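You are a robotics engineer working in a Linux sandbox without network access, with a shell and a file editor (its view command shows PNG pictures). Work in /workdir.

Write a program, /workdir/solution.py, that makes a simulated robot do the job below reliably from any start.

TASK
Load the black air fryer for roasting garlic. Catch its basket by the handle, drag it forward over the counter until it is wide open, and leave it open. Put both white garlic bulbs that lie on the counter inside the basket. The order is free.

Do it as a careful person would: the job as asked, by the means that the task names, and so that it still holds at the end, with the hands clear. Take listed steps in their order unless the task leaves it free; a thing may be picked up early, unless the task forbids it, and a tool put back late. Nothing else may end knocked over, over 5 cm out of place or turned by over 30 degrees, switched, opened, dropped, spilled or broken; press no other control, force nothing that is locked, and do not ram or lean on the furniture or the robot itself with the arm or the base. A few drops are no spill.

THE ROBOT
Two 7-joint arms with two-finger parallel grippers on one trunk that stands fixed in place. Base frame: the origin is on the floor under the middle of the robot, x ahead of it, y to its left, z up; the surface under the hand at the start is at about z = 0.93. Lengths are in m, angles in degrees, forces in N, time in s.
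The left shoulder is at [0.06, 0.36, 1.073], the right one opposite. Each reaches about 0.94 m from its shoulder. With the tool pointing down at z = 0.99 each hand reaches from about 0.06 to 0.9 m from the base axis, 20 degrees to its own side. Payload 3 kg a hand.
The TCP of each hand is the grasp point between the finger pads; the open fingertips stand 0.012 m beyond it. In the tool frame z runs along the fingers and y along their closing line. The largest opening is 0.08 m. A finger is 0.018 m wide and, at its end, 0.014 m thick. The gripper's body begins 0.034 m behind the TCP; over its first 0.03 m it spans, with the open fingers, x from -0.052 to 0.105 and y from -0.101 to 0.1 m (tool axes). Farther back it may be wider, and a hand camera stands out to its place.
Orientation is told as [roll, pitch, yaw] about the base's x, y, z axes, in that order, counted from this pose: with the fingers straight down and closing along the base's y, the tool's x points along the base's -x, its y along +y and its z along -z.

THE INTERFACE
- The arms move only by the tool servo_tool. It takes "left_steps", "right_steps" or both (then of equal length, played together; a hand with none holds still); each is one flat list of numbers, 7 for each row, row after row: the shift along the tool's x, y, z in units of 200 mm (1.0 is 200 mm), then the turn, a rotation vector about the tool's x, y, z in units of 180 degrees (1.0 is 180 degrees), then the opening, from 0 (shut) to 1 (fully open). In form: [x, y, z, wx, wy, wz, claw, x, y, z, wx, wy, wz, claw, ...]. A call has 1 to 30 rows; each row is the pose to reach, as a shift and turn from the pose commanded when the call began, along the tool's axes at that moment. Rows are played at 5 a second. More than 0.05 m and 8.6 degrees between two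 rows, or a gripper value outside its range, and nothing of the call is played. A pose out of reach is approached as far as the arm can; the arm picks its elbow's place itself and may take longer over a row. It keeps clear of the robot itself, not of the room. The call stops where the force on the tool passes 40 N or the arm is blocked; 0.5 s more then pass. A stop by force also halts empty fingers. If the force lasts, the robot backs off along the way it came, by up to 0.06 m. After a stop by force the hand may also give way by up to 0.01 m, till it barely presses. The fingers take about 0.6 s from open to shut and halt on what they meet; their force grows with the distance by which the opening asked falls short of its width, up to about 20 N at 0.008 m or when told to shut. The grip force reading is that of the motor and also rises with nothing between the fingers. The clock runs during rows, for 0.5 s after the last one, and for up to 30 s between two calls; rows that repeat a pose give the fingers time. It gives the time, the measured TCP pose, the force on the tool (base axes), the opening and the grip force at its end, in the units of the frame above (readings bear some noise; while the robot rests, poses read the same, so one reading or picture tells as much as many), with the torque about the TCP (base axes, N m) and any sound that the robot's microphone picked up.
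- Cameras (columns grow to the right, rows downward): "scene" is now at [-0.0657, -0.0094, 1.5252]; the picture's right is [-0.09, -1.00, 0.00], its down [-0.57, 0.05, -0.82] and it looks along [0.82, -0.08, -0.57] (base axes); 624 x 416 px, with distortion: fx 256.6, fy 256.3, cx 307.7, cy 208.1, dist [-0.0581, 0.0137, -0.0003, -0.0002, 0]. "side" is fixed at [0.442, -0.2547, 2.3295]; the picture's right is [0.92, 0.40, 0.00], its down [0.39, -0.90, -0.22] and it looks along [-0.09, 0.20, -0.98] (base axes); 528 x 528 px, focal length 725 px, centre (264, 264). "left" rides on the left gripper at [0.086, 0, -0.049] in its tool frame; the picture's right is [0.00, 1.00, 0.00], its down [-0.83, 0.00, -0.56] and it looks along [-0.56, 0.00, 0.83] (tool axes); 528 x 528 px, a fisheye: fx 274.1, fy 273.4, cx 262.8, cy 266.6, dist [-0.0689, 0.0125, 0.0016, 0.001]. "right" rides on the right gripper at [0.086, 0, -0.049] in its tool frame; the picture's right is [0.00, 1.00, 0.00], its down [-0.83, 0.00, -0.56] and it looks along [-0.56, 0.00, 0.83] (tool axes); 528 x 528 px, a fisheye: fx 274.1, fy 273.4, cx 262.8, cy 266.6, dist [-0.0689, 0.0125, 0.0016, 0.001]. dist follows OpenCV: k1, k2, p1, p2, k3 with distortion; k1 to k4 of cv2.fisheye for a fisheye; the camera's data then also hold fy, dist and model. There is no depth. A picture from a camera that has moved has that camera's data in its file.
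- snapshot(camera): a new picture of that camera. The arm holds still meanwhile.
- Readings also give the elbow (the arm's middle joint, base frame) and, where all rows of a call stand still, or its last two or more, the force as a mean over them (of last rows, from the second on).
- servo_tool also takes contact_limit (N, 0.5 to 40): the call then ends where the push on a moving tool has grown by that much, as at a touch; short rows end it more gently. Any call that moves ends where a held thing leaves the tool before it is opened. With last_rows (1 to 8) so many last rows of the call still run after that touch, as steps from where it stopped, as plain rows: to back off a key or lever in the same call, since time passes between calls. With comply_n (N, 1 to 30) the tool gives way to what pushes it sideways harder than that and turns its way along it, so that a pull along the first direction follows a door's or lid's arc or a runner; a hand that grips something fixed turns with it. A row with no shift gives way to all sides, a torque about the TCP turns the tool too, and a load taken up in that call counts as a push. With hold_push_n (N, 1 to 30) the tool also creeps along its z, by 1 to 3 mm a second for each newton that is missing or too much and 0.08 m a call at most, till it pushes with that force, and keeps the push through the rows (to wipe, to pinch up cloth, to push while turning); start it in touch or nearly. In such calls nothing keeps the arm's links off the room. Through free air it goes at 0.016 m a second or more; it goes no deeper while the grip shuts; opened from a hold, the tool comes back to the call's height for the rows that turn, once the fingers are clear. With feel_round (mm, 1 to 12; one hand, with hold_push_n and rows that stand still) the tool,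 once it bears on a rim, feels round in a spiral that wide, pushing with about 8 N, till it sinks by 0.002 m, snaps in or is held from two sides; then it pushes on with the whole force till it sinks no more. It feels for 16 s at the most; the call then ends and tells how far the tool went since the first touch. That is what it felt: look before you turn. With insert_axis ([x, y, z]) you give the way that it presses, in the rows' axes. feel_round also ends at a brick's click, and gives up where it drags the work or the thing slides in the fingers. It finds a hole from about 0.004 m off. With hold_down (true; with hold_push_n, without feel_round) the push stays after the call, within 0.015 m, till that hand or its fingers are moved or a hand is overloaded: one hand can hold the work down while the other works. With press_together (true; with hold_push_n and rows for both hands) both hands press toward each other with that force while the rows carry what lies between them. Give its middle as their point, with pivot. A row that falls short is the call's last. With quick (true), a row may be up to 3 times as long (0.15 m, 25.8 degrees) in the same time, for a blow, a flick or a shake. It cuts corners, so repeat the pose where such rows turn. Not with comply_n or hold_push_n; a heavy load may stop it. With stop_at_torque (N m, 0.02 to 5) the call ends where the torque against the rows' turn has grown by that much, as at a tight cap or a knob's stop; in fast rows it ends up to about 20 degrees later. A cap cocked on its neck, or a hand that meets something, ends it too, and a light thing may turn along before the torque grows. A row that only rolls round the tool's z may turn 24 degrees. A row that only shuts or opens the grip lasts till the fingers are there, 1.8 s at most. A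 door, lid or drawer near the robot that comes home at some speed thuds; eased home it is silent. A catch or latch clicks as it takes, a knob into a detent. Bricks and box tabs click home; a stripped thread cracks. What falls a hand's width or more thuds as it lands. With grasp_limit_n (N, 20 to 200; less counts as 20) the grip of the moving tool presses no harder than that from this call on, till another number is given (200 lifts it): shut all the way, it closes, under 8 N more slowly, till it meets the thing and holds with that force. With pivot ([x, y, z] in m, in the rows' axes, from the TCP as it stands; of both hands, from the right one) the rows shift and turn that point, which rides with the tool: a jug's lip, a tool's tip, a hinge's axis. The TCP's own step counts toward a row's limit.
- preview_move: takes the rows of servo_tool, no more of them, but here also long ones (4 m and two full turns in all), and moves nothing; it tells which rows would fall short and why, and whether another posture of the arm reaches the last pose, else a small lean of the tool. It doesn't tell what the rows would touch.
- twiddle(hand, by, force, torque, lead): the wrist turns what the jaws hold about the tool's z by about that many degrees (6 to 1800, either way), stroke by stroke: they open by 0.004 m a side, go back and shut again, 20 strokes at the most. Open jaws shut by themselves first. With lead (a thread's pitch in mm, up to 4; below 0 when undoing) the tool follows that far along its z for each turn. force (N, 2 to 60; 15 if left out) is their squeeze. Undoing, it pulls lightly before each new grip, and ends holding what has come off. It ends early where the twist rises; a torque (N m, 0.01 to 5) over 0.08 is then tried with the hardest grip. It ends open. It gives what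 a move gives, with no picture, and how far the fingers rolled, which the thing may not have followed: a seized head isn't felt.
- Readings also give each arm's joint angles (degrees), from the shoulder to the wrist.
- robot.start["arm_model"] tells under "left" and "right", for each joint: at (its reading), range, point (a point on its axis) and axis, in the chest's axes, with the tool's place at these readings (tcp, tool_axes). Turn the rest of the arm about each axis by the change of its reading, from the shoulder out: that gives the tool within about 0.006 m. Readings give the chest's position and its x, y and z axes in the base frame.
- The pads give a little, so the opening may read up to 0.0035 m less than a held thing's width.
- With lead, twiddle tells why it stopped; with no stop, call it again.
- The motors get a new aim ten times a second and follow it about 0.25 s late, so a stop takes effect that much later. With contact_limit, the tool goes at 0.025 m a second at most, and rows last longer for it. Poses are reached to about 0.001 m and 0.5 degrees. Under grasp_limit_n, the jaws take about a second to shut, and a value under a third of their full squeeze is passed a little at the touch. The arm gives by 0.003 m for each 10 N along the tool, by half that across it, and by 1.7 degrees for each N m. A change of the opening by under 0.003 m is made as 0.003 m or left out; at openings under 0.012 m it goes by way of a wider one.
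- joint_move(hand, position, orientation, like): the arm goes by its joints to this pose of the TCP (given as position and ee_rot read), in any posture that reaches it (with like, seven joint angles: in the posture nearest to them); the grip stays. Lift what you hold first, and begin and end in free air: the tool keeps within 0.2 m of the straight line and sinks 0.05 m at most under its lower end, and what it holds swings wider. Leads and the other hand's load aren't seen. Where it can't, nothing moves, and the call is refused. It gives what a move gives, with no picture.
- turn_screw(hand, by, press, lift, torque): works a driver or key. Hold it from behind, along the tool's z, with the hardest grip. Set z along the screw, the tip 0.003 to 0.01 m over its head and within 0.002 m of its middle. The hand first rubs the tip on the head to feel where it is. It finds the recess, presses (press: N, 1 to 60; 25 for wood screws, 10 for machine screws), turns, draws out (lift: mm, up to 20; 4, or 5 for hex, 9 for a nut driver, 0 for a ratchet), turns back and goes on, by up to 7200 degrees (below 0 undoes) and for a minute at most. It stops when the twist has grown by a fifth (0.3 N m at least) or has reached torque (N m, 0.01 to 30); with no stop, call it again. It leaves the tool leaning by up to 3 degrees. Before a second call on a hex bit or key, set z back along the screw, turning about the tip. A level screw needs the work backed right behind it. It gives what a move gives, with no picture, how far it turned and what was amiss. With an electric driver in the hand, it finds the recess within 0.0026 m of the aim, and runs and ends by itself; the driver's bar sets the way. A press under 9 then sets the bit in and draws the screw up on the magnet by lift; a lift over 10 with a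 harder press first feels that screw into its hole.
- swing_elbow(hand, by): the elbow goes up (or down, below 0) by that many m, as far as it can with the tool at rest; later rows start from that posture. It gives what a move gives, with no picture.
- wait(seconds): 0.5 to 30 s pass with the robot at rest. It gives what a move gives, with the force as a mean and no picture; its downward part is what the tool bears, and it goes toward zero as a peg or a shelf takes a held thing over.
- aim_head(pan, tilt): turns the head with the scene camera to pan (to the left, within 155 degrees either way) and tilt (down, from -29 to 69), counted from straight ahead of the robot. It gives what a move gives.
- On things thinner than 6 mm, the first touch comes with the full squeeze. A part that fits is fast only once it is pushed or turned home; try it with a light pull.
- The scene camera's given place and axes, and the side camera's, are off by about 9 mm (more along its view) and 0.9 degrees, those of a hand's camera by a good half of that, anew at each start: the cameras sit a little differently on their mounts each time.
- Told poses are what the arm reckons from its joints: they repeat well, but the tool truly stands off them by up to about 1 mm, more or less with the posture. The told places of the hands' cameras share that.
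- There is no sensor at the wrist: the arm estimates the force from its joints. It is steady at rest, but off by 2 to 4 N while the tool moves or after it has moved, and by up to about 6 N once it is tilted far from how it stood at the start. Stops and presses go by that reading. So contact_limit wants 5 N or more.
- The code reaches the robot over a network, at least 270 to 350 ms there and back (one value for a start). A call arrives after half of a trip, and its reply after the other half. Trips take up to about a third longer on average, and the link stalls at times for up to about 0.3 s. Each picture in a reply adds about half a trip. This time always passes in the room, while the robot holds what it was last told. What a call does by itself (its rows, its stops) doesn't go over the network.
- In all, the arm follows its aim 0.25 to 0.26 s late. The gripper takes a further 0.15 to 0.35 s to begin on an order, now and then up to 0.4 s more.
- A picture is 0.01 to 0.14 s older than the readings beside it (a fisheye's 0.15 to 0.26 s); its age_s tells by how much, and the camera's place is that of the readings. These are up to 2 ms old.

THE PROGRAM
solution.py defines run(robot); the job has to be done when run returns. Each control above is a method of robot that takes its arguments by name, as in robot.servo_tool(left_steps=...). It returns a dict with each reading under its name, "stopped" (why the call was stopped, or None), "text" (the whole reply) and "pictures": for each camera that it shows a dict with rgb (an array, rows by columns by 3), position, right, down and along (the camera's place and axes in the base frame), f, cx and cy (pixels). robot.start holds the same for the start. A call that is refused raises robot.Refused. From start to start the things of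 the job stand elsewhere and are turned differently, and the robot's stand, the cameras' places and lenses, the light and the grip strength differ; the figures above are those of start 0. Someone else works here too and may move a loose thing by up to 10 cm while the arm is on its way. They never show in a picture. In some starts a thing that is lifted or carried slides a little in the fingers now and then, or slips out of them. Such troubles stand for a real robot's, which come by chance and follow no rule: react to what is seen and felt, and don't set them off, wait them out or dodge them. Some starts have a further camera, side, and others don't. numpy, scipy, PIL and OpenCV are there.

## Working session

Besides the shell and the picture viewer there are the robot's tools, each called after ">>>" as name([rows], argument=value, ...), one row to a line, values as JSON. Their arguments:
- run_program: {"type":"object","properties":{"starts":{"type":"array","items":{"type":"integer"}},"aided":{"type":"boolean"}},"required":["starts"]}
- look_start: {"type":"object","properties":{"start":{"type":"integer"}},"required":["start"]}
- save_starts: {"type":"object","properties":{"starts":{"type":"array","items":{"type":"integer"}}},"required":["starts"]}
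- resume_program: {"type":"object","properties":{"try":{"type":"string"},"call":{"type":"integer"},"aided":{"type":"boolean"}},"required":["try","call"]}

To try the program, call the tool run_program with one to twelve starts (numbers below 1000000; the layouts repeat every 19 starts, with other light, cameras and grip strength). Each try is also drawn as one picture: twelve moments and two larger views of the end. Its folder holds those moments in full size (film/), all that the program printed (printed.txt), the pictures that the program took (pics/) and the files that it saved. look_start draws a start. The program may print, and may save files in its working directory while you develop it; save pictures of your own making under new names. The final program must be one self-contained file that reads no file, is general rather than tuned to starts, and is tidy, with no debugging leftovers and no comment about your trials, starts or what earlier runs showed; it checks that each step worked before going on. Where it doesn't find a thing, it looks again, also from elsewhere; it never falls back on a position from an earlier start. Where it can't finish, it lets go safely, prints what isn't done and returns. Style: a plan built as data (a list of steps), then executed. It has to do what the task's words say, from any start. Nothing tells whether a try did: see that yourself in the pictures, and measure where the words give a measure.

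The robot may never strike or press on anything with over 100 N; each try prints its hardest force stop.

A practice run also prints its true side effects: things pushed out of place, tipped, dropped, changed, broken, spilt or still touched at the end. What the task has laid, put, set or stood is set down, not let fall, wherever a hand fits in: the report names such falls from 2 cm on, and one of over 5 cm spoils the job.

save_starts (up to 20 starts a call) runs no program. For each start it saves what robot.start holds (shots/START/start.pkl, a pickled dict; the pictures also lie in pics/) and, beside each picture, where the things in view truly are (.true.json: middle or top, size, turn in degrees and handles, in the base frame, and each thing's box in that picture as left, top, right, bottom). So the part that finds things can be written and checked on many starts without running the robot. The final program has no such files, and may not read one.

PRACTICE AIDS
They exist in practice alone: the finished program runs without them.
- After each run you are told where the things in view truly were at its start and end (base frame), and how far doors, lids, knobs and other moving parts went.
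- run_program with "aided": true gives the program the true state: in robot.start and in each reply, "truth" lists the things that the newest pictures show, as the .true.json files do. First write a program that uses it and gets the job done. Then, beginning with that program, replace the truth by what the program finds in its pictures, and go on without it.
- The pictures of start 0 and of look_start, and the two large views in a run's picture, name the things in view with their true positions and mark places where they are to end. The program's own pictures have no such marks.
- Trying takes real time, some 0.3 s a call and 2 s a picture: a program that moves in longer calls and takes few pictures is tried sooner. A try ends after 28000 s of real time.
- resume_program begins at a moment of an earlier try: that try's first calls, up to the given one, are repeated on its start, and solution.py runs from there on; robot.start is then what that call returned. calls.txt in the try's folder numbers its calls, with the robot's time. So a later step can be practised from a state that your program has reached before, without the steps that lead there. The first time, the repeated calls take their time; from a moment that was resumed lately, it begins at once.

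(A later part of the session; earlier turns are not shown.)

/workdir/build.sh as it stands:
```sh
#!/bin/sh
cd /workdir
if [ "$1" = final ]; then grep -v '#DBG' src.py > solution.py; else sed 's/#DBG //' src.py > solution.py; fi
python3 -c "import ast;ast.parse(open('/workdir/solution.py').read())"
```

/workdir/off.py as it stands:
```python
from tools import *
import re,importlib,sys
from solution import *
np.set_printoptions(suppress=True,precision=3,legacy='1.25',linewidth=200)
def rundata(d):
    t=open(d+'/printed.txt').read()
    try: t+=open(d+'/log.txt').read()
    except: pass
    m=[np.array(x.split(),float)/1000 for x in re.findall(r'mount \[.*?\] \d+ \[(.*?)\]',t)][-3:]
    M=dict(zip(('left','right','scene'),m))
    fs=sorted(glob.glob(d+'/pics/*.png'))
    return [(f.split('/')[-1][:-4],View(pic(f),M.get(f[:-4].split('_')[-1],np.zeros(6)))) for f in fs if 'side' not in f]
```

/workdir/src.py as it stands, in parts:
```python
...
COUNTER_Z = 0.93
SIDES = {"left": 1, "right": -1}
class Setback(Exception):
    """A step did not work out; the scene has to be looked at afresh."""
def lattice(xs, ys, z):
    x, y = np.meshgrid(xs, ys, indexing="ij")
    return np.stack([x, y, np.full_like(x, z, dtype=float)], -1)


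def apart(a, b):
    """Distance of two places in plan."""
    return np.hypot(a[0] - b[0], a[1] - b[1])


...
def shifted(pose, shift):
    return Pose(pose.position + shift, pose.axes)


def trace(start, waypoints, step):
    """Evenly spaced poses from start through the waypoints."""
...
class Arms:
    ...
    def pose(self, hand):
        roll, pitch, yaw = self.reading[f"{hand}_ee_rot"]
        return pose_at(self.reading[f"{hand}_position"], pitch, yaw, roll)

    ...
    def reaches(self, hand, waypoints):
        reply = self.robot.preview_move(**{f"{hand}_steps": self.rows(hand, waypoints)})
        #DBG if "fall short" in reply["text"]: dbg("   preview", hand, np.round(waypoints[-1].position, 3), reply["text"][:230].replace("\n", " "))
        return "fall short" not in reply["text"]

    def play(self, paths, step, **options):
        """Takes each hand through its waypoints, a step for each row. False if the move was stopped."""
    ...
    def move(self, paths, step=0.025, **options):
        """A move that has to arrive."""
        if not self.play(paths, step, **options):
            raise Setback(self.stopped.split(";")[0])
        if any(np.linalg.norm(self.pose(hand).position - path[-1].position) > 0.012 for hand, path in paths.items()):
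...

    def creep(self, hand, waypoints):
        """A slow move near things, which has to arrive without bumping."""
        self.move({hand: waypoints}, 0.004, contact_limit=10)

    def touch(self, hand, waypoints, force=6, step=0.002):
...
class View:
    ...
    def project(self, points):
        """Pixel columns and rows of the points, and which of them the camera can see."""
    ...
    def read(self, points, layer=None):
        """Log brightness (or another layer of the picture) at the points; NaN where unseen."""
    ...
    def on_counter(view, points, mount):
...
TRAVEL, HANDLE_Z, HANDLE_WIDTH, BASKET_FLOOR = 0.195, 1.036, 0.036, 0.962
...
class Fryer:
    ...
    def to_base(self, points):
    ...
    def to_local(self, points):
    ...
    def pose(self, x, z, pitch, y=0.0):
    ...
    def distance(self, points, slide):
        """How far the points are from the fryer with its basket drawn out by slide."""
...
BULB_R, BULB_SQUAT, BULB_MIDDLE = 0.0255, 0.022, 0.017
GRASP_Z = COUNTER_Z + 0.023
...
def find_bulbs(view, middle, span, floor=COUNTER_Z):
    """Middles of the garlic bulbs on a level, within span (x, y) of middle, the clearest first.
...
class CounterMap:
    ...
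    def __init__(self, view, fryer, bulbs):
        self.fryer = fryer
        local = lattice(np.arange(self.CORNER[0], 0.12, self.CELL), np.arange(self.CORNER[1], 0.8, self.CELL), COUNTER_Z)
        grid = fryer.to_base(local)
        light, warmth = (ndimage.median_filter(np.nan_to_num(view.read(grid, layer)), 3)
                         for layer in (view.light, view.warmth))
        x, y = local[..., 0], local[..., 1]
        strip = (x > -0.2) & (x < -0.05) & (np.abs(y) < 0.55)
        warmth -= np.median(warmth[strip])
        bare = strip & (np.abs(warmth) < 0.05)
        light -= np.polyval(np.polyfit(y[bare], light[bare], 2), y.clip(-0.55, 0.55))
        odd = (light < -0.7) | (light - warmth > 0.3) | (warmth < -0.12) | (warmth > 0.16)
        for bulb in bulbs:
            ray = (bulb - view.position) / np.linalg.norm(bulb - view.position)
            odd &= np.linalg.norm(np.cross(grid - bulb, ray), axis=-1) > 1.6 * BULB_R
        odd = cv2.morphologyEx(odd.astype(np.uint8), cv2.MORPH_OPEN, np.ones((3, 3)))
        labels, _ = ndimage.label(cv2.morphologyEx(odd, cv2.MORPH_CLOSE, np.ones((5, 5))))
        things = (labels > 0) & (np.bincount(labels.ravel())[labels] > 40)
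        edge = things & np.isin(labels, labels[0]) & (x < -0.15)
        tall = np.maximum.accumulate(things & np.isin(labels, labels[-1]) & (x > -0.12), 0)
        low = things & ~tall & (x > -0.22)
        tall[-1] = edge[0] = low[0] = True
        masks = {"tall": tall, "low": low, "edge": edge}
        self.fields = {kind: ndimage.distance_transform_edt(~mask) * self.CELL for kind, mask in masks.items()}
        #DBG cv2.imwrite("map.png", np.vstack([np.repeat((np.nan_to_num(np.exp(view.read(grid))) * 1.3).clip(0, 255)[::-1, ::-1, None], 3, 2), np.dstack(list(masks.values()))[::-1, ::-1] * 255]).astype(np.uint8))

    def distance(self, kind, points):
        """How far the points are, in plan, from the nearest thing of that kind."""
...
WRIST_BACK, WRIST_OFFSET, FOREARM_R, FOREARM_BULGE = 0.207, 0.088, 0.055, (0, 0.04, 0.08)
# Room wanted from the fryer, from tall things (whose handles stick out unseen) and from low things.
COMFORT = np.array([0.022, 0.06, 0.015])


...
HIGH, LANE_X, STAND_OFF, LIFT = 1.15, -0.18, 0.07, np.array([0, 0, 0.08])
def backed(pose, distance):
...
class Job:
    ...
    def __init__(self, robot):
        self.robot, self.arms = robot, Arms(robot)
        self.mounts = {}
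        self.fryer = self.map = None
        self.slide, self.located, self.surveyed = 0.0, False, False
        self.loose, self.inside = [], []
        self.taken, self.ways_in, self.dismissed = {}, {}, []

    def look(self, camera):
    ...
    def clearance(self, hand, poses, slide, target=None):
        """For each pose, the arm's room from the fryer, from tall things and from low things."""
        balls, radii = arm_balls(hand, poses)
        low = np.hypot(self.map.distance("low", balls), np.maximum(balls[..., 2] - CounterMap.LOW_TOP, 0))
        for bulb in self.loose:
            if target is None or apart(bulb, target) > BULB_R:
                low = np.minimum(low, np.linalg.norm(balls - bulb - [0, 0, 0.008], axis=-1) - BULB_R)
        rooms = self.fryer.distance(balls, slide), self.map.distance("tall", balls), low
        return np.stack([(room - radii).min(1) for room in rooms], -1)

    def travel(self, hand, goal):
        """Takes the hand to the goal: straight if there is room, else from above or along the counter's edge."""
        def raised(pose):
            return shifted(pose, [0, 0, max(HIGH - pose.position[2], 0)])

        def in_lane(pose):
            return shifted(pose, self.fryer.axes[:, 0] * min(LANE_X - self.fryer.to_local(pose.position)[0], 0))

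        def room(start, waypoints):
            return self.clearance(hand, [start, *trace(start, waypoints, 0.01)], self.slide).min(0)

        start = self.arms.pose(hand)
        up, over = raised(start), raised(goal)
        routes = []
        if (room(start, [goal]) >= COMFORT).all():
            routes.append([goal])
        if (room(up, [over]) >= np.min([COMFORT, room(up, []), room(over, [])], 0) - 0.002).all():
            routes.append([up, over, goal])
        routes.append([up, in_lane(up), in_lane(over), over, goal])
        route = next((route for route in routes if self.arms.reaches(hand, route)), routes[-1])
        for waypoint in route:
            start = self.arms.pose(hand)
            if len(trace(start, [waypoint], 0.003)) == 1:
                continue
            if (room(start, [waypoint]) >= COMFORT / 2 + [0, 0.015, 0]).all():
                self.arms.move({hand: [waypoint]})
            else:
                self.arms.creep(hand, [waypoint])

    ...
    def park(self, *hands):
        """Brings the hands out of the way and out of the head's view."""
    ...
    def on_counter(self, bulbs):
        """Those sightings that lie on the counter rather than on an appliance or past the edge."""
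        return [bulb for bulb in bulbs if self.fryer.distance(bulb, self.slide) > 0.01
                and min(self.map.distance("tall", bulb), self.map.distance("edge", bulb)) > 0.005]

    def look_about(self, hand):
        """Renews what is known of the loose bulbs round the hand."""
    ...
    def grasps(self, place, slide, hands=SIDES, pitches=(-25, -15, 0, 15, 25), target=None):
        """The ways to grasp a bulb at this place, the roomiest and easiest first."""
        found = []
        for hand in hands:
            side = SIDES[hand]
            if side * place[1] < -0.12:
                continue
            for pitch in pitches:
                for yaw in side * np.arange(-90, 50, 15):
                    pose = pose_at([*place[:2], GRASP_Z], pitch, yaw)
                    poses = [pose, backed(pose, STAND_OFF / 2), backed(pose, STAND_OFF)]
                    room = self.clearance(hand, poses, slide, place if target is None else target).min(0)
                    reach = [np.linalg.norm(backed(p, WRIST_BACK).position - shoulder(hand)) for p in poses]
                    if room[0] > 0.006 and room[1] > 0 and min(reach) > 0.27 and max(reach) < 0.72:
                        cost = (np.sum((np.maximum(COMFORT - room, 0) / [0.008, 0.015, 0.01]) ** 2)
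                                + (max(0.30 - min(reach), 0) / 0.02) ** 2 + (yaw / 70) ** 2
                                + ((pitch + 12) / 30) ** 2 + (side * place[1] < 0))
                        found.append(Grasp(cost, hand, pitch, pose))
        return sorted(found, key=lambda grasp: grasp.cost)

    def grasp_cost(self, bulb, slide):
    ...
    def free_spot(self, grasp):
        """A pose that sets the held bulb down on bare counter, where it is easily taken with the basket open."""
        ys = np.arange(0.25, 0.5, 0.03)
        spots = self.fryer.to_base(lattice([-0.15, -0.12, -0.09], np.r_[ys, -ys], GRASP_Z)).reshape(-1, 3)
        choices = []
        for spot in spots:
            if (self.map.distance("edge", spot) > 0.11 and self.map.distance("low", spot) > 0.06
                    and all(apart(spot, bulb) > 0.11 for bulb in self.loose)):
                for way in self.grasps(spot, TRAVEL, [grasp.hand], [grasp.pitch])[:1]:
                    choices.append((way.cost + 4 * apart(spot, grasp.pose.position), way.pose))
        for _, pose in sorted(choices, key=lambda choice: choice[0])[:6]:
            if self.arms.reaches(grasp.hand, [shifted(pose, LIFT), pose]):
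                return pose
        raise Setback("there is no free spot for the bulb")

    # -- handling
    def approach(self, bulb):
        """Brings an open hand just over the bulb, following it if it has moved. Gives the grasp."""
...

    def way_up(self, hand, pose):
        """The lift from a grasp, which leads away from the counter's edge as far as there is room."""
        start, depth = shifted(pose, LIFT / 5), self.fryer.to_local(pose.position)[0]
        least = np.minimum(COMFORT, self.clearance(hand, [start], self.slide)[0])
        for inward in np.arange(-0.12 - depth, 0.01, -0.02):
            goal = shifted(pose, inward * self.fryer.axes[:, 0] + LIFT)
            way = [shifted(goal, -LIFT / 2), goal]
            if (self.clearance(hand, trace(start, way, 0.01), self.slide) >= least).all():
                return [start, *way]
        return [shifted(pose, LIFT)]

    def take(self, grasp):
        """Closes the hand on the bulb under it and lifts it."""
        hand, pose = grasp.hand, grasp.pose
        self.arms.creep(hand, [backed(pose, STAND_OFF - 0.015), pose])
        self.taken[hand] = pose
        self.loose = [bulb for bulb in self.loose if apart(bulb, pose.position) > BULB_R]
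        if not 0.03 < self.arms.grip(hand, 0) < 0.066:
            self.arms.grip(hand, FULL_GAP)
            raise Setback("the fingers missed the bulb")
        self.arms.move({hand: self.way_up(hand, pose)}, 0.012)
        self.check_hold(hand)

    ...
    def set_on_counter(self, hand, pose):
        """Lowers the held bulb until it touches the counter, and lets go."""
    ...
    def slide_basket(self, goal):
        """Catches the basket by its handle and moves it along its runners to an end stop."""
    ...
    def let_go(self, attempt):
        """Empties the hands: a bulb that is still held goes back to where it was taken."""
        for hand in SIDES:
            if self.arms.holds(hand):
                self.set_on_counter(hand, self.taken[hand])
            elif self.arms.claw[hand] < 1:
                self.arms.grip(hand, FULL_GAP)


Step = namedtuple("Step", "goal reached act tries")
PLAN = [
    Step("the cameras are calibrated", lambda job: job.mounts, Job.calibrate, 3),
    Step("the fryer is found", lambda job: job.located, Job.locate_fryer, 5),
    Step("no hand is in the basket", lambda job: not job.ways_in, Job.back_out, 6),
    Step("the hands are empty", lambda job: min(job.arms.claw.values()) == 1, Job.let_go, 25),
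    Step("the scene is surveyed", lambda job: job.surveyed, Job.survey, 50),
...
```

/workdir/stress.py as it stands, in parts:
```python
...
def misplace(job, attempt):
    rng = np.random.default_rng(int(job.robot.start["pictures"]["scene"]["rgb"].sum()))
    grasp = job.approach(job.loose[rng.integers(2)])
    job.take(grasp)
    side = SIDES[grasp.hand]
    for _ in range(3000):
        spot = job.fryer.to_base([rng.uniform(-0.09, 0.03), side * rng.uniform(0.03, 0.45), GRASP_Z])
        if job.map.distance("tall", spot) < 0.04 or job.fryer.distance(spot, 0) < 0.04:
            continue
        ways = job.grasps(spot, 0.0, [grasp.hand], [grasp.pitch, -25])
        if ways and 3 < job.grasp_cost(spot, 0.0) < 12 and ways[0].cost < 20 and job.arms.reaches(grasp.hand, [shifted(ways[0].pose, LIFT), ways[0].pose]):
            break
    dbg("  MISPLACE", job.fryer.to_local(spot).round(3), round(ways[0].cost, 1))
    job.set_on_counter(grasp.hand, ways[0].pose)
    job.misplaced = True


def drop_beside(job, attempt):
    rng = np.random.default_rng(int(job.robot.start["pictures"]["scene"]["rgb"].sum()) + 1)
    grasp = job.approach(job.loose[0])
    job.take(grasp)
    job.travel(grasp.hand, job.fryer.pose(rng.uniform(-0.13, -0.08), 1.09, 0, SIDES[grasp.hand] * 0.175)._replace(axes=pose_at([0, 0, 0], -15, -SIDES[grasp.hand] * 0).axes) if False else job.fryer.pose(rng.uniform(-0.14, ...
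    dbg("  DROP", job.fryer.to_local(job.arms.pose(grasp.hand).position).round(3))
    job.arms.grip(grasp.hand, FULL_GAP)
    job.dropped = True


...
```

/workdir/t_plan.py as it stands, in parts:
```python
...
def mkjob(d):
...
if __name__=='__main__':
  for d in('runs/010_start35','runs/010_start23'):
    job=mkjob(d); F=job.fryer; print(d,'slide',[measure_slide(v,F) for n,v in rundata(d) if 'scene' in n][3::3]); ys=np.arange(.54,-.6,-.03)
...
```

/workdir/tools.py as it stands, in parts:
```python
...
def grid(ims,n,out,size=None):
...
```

```bash
cd /workdir && python3 - <<'E'
s=open('src.py').read()
def rep(a,b):
    global s
    assert s.count(a)==1,(a,s.count(a))
    s=s.replace(a,b)
rep('''        """A slow move near things, which has to arrive without bumping."""
        self.move({hand: waypoints}, 0.004, contact_limit=10)
''','''        """A slow move near things, which has to arrive; from a bump the hand goes back to where it began."""
        start = self.pose(hand)
        try:
            self.move({hand: waypoints}, 0.004, contact_limit=10)
        except Setback:
            self.play({hand: [start]}, 0.006)
            raise
''')
rep('''# Room wanted from the fryer, from tall things (whose handles stick out unseen) and from low things.
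COMFORT = np.array([0.022, 0.06, 0.015])
''','''# Room wanted from the fryer, from tall things (which jut out over their footprint) and from low things.
COMFORT = np.array([0.022, 0.06, 0.015])


def tightness(room):
    return np.sum((np.maximum(COMFORT - room, 0) / [0.008, 0.015, 0.01]) ** 2)
''')
rep('''        rooms = self.fryer.distance(balls, slide), self.map.distance("tall", balls), low
''','''        tall = self.map.distance("tall", balls) + np.maximum(COUNTER_Z + 0.05 - balls[..., 2], 0)
        rooms = self.fryer.distance(balls, slide), tall, low
''')
rep('''        if (room(up, [over]) >= np.min([COMFORT, room(up, []), room(over, [])], 0) - 0.002).all():
            routes.append([up, over, goal])
''','''        if (room(up, [over]) >= COMFORT).all():
            routes.append([up, over, goal])
''')
rep('''                        cost = (np.sum((np.maximum(COMFORT - room, 0) / [0.008, 0.015, 0.01]) ** 2)
                                + (max(0.30 - min(reach), 0) / 0.02) ** 2 + (yaw / 70) ** 2
                                + ((pitch + 12) / 30) ** 2 + (side * place[1] < 0))
''','''                        repeats = sum(apart(grasp.pose.position, place) < BULB_R
                                      and np.allclose(grasp.pose.axes, pose.axes) for grasp in self.tried)
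                        cost = (tightness(room) + (max(0.30 - min(reach), 0) / 0.02) ** 2 + (yaw / 70) ** 2
                                + ((pitch + 12) / 30) ** 2 + (side * place[1] < 0) + 2 * repeats)
''')
rep('''        """A pose that sets the held bulb down on bare counter, where it is easily taken with the basket open."""
''','''        """A pose that sets the held bulb down on bare counter, where it is easily taken with the basket open;
        failing that, the pose that it was taken in."""
''')
rep('''        for _, pose in sorted(choices, key=lambda choice: choice[0])[:6]:
            if self.arms.reaches(grasp.hand, [shifted(pose, LIFT), pose]):
                return pose
        raise Setback("there is no free spot for the bulb")
''','''        poses = [pose for _, pose in sorted(choices, key=lambda choice: choice[0])[:6]]
        return next((pose for pose in poses if self.arms.reaches(grasp.hand, [shifted(pose, LIFT), pose])), grasp.pose)
''')
a=s.index('    def way_up'); b=s.index('    def take')
s=s[:a]+'''    def way_up(self, hand, pose):
        """The lift from a grasp, which leads away from appliances and from the counter's edge."""
        start, depth = shifted(pose, LIFT / 5), self.fryer.to_local(pose.position)[0]
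        least = np.minimum(COMFORT, self.clearance(hand, [start], self.slide)[0]) - 0.002
        choices = []
        for inward in np.arange(-0.1, 0.11, 0.02):
            goal = shifted(pose, inward * self.fryer.axes[:, 0] + LIFT)
            way = [start, shifted(goal, -LIFT / 2), goal]
            room = self.clearance(hand, trace(start, way[1:], 0.01), self.slide)
            if (room >= least).all():
                choices.append((tightness(room[-1]) + 10 * max(-0.12 - depth - inward, 0) + abs(inward), way))
        ways = [way for _, way in sorted(choices, key=lambda choice: choice[0])]
        return next((way for way in ways if self.arms.reaches(hand, way)), [shifted(pose, LIFT)])

'''+s[b:]
rep('''        self.arms.creep(hand, [backed(pose, STAND_OFF - 0.015), pose])
        self.taken[hand] = pose
''','''        way_up = self.way_up(hand, pose)
        self.tried.append(grasp)
        self.arms.creep(hand, [backed(pose, STAND_OFF - 0.015), pose])
''')
rep('''        self.arms.move({hand: self.way_up(hand, pose)}, 0.012)
''','''        self.arms.move({hand: way_up}, 0.012)
''')
rep('''        self.taken, self.ways_in, self.dismissed = {}, {}, []
''','''        self.tried, self.dismissed, self.ways_in = [], [], {}
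''')
rep('''a bulb that is still held goes back to where it was taken."""''','''a bulb that is still held is set down on the counter."""''')
rep('''self.set_on_counter(hand, self.taken[hand])''','''self.set_on_counter(hand, self.free_spot(self.tried[-1]))''')
open('src.py','w').write(s)
E
grep -n "def take" -A16 src.py
```

```text
717:    def take(self, grasp):
718-        """Closes the hand on the bulb under it and lifts it."""
719-        hand, pose = grasp.hand, grasp.pose
720-        way_up = self.way_up(hand, pose)
721-        self.tried.append(grasp)
722-        self.arms.creep(hand, [backed(pose, STAND_OFF - 0.015), pose])
723-        self.loose = [bulb for bulb in self.loose if apart(bulb, pose.position) > BULB_R]
724-        if not 0.03 < self.arms.grip(hand, 0) < 0.066:
725-            self.arms.grip(hand, FULL_GAP)
726-            raise Setback("the fingers missed the bulb")
727-        self.arms.move({hand: way_up}, 0.012)
728-        self.check_hold(hand)
729-
730-    def check_hold(self, hand):
731-        if not self.arms.holds(hand):
732-            raise Setback("the bulb slipped out of the fingers")
733-
```

```bash
cd /workdir && python3 - <<'E'
s=open('src.py').read()
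s=s.replace('''        way_up = self.way_up(hand, pose)
        self.tried''','''        self.tried''').replace("self.arms.move({hand: way_up}, 0.012)","self.arms.move({hand: self.way_up(hand, pose)}, 0.012)")
s=s.replace("(room(start, [waypoint]) >= COMFORT / 2 + [0, 0.015, 0]).all()","(room(start, [waypoint]) >= COMFORT * [0.5, 1, 0.5]).all()")
open('src.py','w').write(s)
E
./build.sh; cat > t_g.py <<'E'
from t_plan import *
P=np.array([[-.069,.377,1],[-.05,.292,1],[-.028,.23,1],[-.028,.5,1],[-.028,.6,1],[.003,-.38,1],[.053,-.292,1],[.053,-.468,1],[.11,-.23,1]])
for d in sorted(glob.glob('runs/01[0123]_*')):
    try: job=mkjob(d)
    except Exception as e: continue
    print(d[5:],(job.map.distance('tall',job.fryer.to_base(P))*1000).round().astype(int))
E
python3 t_g.py
```

```text
010_start20 [40 40 27  0 18 22  9 15 10]
010_start22 [40 40 27  0  0 22  9 18 10]
010_start23 [59 23 25 18 18 22  9 18 10]
010_start25 [39 40 31 18 18 17 25 14 10]
010_start26 [54 26 24 13  0 22  9 17 10]
010_start35 [59 40 27 18  0 22 27 11 10]
011_start24 [59 40 31 13 18 22 13 18 10]
011_start27 [59 30 31 13 13 22 28 12 10]
011_start29 [59 40 31 13 13 22 32 18 10]
011_start31 [54 40 27 10  0 17  8 14 10]
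011_start34 [59 40 27 18  0 17 13 14 10]
011_start44 [40 20 31 18  0 12 25 10 10]
011_start54 [48 40 27  0  0 22  9 27 10]
012_start21 [59 40 27 28 13 17 27 19 10]
012_start28 [39 40 31  0 18 23 28 15 10]
012_start30 [39 40 31  0 18 17 28 17 10]
012_start32 [34 35 27 13 13 17 12 15 10]
012_start33 [54 21 24 13  0 22 27 14 10]
012_start37 [34 20 31 13 13 22  9 19 10]
012_start55 [54 35 23  8  0 22 28 15 10]
013_start100 [44 25 34 23 23 17  9 18 10]
013_start101 [59 40 27 18 18 22 28 18 10]
013_start102 [54 35 27 42  0 22 32 15 10]
013_start104 [40 40 27 13  0 27 13 17 10]
013_start105 [59 40 31 13 13 17 13 18 10]
```

```bash
cd /workdir && cat > t_g.py <<'E'
from t_plan import *
ims=[]
for d in ('runs/010_start23','runs/011_start29','runs/013_start102','runs/012_start37'):
    job=mkjob(d); F=job.fryer; S=[v for n,v in rundata(d) if 'scene' in n][3]
    local = lattice(np.arange(-.2, 0.12, .0025), np.arange(-.65, 0.75, .0025), COUNTER_Z); G=F.to_base(local)
    u,w,s=S.project(G); im=cv2.remap(S.picture['rgb'],u.astype('f4'),w.astype('f4'),cv2.INTER_CUBIC)
    t=job.map.distance('tall',G); im[(t>0)&(t<.003)]=(255,0,0)
    wm=np.nan_to_num(S.read(G,S.warmth)); wm-=np.median(wm[:50]); W=np.repeat((128+wm*700).clip(0,255).astype('u1')[...,None],3,2)
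    ims+= [im[::-1,::-1],W[::-1,::-1]]
    for y in (.3,.38,.5):
        P=F.to_base([[x,y,COUNTER_Z] for x in np.arange(-.06,.01,.005)])
        if d[-2:] in('23','29'): print(y,(S.read(P)-np.nanmedian(S.read(G)[:50])).round(1),'\n    ',(S.read(P,S.warmth)-np.median(np.nan_to_num(S.read(G,S.warmth))[:50])).round(2))
grid(ims,2,'v/a.png')
E
python3 t_g.py
```

```text
0.3 [-0.1 -0.1 -0.2 -0.3 -0.4 -0.5 -0.6 -0.8 -0.9 -0.8 -0.1  0.3  0.4  0.4] 
     [-0.01 -0.02 -0.02 -0.02 -0.01 -0.02 -0.01  0.    0.03 -0.01 -0.12 -0.16 -0.16 -0.16]
0.38 [-0.3 -0.3 -0.3 -0.4 -0.5 -0.6 -0.7 -0.8 -1.  -0.6  0.1  0.4  0.4  0.4] 
     [-0.02 -0.02 -0.02 -0.02 -0.02 -0.03 -0.03 -0.03 -0.01 -0.05 -0.13 -0.16 -0.16 -0.16]
0.5 [-0.2 -0.2 -0.2 -0.3 -0.4 -0.5 -0.6 -0.7 -0.8 -0.2  0.4  0.5  0.5  0.5] 
     [-0.03 -0.03 -0.04 -0.04 -0.04 -0.03 -0.03 -0.02 -0.03 -0.11 -0.17 -0.18 -0.18 -0.18]
0.3 [-0.1 -0.1 -0.2 -0.3 -0.4 -0.5 -0.6 -0.7 -0.7 -0.2  0.3  0.4  0.4  0.4] 
     [-0.02 -0.01 -0.02 -0.02 -0.01 -0.   -0.   -0.   -0.03 -0.11 -0.14 -0.15 -0.16 -0.16]
0.38 [-0.3 -0.4 -0.4 -0.5 -0.6 -0.7 -0.8 -0.9 -0.7 -0.2  0.2  0.3  0.3  0.2] 
     [-0.02 -0.03 -0.02 -0.01 -0.02 -0.03 -0.02 -0.01 -0.04 -0.1  -0.13 -0.14 -0.14 -0.15]
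0.5 [-0.2 -0.3 -0.3 -0.3 -0.4 -0.5 -0.6 -0.7 -0.3  0.2  0.5  0.5  0.5  0.5] 
     [-0.02 -0.02 -0.02 -0.02 -0.03 -0.03 -0.01 -0.01 -0.08 -0.14 -0.16 -0.16 -0.16 -0.16]
```

View /workdir/v/a.png

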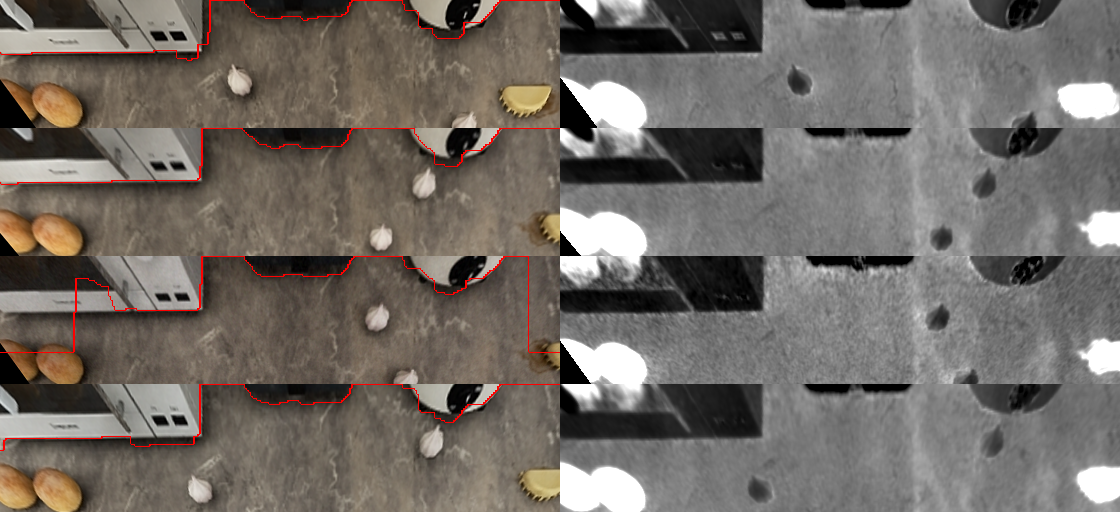

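```bash
cd /workdir && cat > t_g.py <<'E'
from t_plan import *
for d in sorted(glob.glob('runs/01[0123]_*')):
    try: job=mkjob(d)
    except Exception as e: continue
    F=job.fryer; S=[v for n,v in rundata(d) if 'scene' in n][3]
    local = lattice(np.arange(-.45, 0.12, .005), np.arange(-.8, 0.8, .005), COUNTER_Z); G=F.to_base(local); x,y=local[...,0],local[...,1]
    w=ndimage.median_filter(np.nan_to_num(S.read(G,S.warmth)),5); strip=(x>-.2)&(x<-.05)&(abs(y)<.55); m=np.median(w[strip]); w-=m
    ok=(x>-.22)&(x<.0)&(y>-.45)&(y<.5)&((x<-.04)|(y<.2))
    for b in find_bulbs(S,F.to_base([-.1,0,0]),(.2,.68)): ok&=np.hypot(*(G-b-[.015,0,0]).transpose(2,0,1)[:2])>.06
    band=(x>.005)&(x<.02)&(y>.3)&(y<.55); rc=(x>.07)&(x<.1)&(y<-.29)&(y>-.33)
    print(d[5:],'%.2f'%m,'bare',np.percentile(w[ok],[0,.5,99.5]).round(2),'band',np.percentile(w[band],[50,95]).round(2),'cooker',np.percentile(w[rc],[50]).round(2))
E
python3 t_g.py
```

```text
010_start20 0.16 bare [-0.03 -0.03  0.05] band [-0.16 -0.12] cooker [-0.08]
010_start22 0.27 bare [-0.04 -0.03  0.06] band [-0.16 -0.13] cooker [-0.08]
010_start23 0.24 bare [-0.03 -0.02  0.05] band [-0.15 -0.14] cooker [-0.09]
010_start25 0.22 bare [-0.04 -0.03  0.35] band [-0.15 -0.12] cooker [-0.09]
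010_start26 0.18 bare [-0.04 -0.03  0.05] band [-0.15 -0.09] cooker [-0.08]
010_start35 0.21 bare [-0.04 -0.03  0.04] band [-0.17 -0.12] cooker [-0.09]
011_start24 0.21 bare [-0.03 -0.02  0.35] band [-0.16 -0.12] cooker [-0.09]
011_start27 0.29 bare [-0.04 -0.03  0.3 ] band [-0.18 -0.12] cooker [-0.11]
011_start29 0.21 bare [-0.03 -0.02  0.06] band [-0.14 -0.11] cooker [-0.07]
011_start31 0.19 bare [-0.04 -0.03  0.05] band [-0.15 -0.12] cooker [-0.08]
011_start34 0.27 bare [-0.03 -0.02  0.05] band [-0.16 -0.11] cooker [-0.09]
011_start44 0.24 bare [-0.03 -0.03  0.31] band [-0.16 -0.12] cooker [-0.1]
011_start54 0.18 bare [-0.04 -0.02  0.05] band [-0.14 -0.09] cooker [-0.1]
012_start21 0.22 bare [-0.03 -0.02  0.06] band [-0.16 -0.11] cooker [-0.08]
012_start28 0.18 bare [-0.03 -0.03  0.06] band [-0.14 -0.11] cooker [-0.09]
012_start30 0.18 bare [-0.03 -0.02  0.06] band [-0.14 -0.1 ] cooker [-0.09]
012_start32 0.22 bare [-0.03 -0.03  0.05] band [-0.16 -0.11] cooker [-0.08]
012_start33 0.28 bare [-0.04 -0.03  0.06] band [-0.15 -0.11] cooker [-0.09]
012_start37 0.16 bare [-0.03 -0.02  0.05] band [-0.14 -0.1 ] cooker [-0.08]
012_start55 0.21 bare [-0.04 -0.03  0.05] band [-0.16 -0.1 ] cooker [-0.1]
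013_start100 0.26 bare [-0.04 -0.03  0.36] band [-0.16 -0.14] cooker [-0.09]
013_start101 0.16 bare [-0.03 -0.02  0.33] band [-0.14 -0.11] cooker [-0.09]
013_start102 0.20 bare [-0.04 -0.03  0.05] band [-0.16 -0.11] cooker [-0.08]
013_start104 0.26 bare [-0.04 -0.03  0.06] band [-0.16 -0.13] cooker [-0.09]
013_start105 0.25 bare [-0.04 -0.02  0.06] band [-0.16 -0.12] cooker [-0.08]
```

```bash
cd /workdir && python3 - <<'E'
s=open('src.py').read()
def rep(a,b):
    global s
    assert s.count(a)==1,(a,s.count(a))
    s=s.replace(a,b)
rep('''        light, warmth = (ndimage.median_filter(np.nan_to_num(view.read(grid, layer)), 3)
                         for layer in (view.light, view.warmth))
''','''        light, warmth = (ndimage.median_filter(np.nan_to_num(view.read(grid, layer)), size)
                         for layer, size in ((view.light, 3), (view.warmth, 5)))
''')
rep("(warmth < -0.12)","(warmth < -0.065)")
rep('''        low = things & ~tall''','''        tall = ndimage.grey_closing(tall, (1, 41))  # no hand fits into a narrow gap
        low = things & ~tall''')
rep("COMFORT = np.array([0.022, 0.06, 0.015])","COMFORT = np.array([0.022, 0.075, 0.015])")
rep("[0.008, 0.015, 0.01]","[0.008, 0.018, 0.01]")
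open('src.py','w').write(s)
E
./build.sh; cat > t_g.py <<'E'
from t_plan import *
P=np.array([[-.069,.377,1],[-.05,.292,1],[-.028,.23,1],[-.028,.5,1],[-.028,.6,1],[.003,-.38,1],[.053,-.292,1],[.053,-.468,1],[.11,-.23,1]])
R=[];ims=[]
for d in sorted(glob.glob('runs/01[0123]_*')):
    try: job=mkjob(d)
    except Exception as e: continue
    F=job.fryer; S=[v for n,v in rundata(d) if 'scene' in n][3]
    R.append((job.map.distance('tall',F.to_base(P))*1000).round().astype(int))
    B=find_bulbs(S,F.to_base([-.1,0,0]),(.2,.68)); K=job.on_counter(B)
    if len(B)!=2 or len(K)!=2: print(d,F.to_local(B)[:,:2].round(2).tolist(),len(K))
    G=F.to_base(lattice(np.arange(-.3, 0.12, .004), np.arange(-.7, 0.75, .004), COUNTER_Z))
    u,w,s=S.project(G); im=cv2.remap(S.picture['rgb'],u.astype('f4'),w.astype('f4'),cv2.INTER_CUBIC)
    for k,c in(('low',(0,255,0)),('edge',(0,0,255)),('tall',(255,0,0))):
        t=job.map.distance(k,G); im[(t>0)&(t<.005)]=c
    ims.append(im[::-1,::-1])
print(np.min(R,0),np.max(R,0)); grid(ims,4,'v/a.png')
E
python3 t_g.py
```

```text
runs/011_start29 [[-0.04, -0.31], [-0.17, -0.2], [0.1, 0.68]] 2
runs/012_start21 [[-0.14, 0.2], [-0.18, -0.33], [-0.0, 0.47]] 2
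runs/012_start55 [[-0.19, 0.08], [-0.1, -0.48], [0.07, 0.69]] 2
runs/013_start102 [[-0.05, -0.19], [-0.21, -0.26], [-0.01, 0.5]] 2
runs/013_start105 [[-0.04, -0.3], [-0.17, -0.2], [0.1, 0.66]] 2
[34 20 23  0  0 12  8  0  0] [54 40 31 18 18 27 22 14  0]
```

View /workdir/v/a.png

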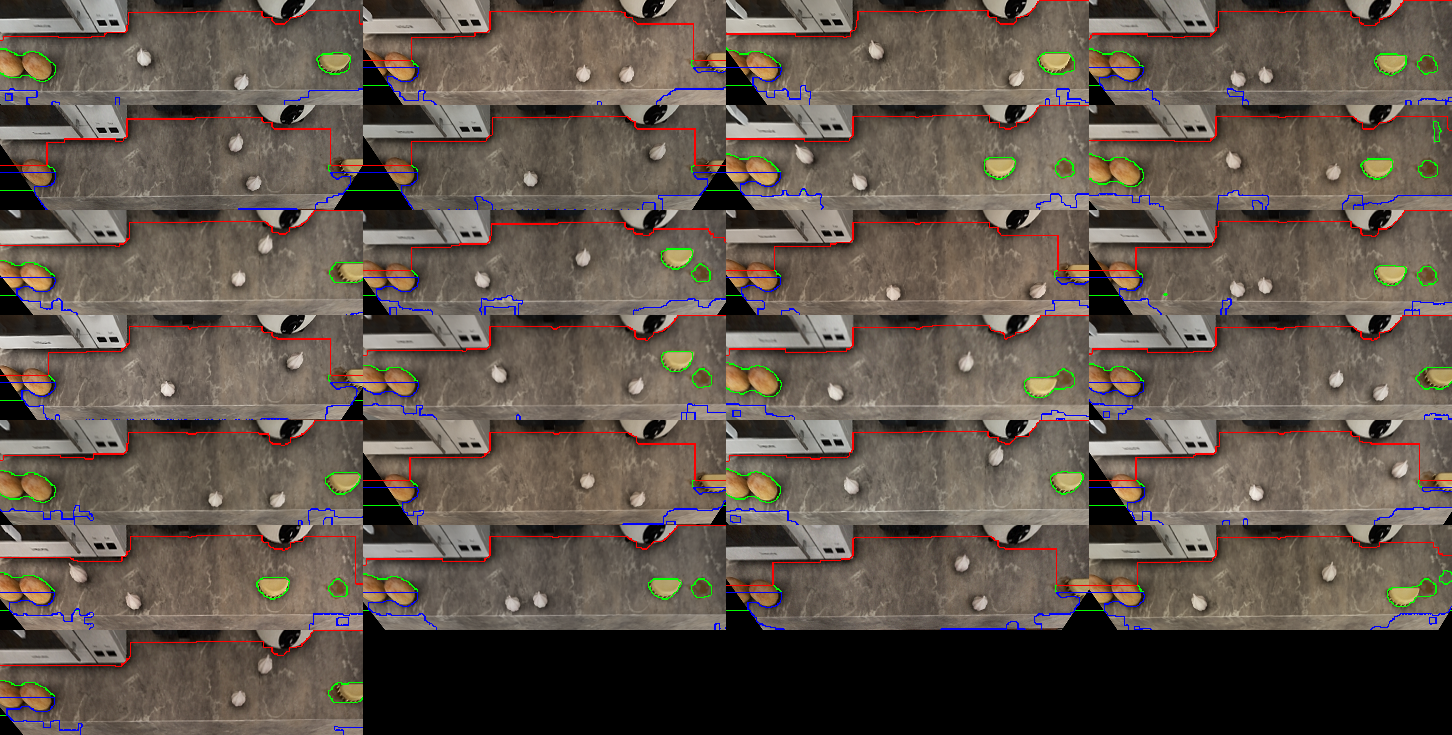

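```bash
cd /workdir && python3 - <<'E'
s=open('src.py').read()
a='''        return [bulb for bulb in bulbs if self.fryer.distance(bulb, self.slide) > 0.01
                and min(self.map.distance("tall", bulb), self.map.distance("edge", bulb)) > 0.005]
'''
assert a in s
s=s.replace(a,'''        return [bulb for bulb in bulbs
                if self.fryer.distance(bulb, self.slide) > 0.01 and self.map.distance("tall", bulb) > 0.005
                and self.map.distance("edge", bulb + BULB_R * self.fryer.axes[:, 0]) > 0.005]
''')
open('src.py','w').write(s)
s=open('stress.py').read()
s=s[:s.index('def drop_beside')]+'''def beside(job, attempt):
    grasp = job.approach(min(job.loose, key=lambda b: job.grasp_cost(b, 0.0)))
    job.take(grasp)
    for x in (-0.09, -0.13):
        spot = job.fryer.to_base([x, SIDES[grasp.hand] * 0.168, GRASP_Z])
        ways = job.grasps(spot, 0.0, [grasp.hand], [grasp.pitch])
        if ways and all(apart(spot, b) > 0.07 for b in job.loose):
            break
    job.set_on_counter(grasp.hand, ways[0].pose)
    job.park(*SIDES)
    job.beside = True
    job.slide_basket(TRAVEL)


PLAN.insert(5, Step("misplaced", lambda job: hasattr(job, "misplaced") or len(job.tried) > 1, misplace, 4))
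PLAN.insert(6, Step("beside", lambda job: hasattr(job, "beside") or job.fryer.origin[0] < 0.57, beside, 2))
'''
s=s.replace("3 < job.grasp_cost(spot, 0.0) < 12","5 < job.grasp_cost(spot, 0.0) < 12").replace("ways[0].cost < 20","ways[0].cost < 14")
open('stress.py','w').write(s)
E
./build.sh; cat stress.py >> solution.py; python3 -c "import solution"
```

```text
(no output)
```

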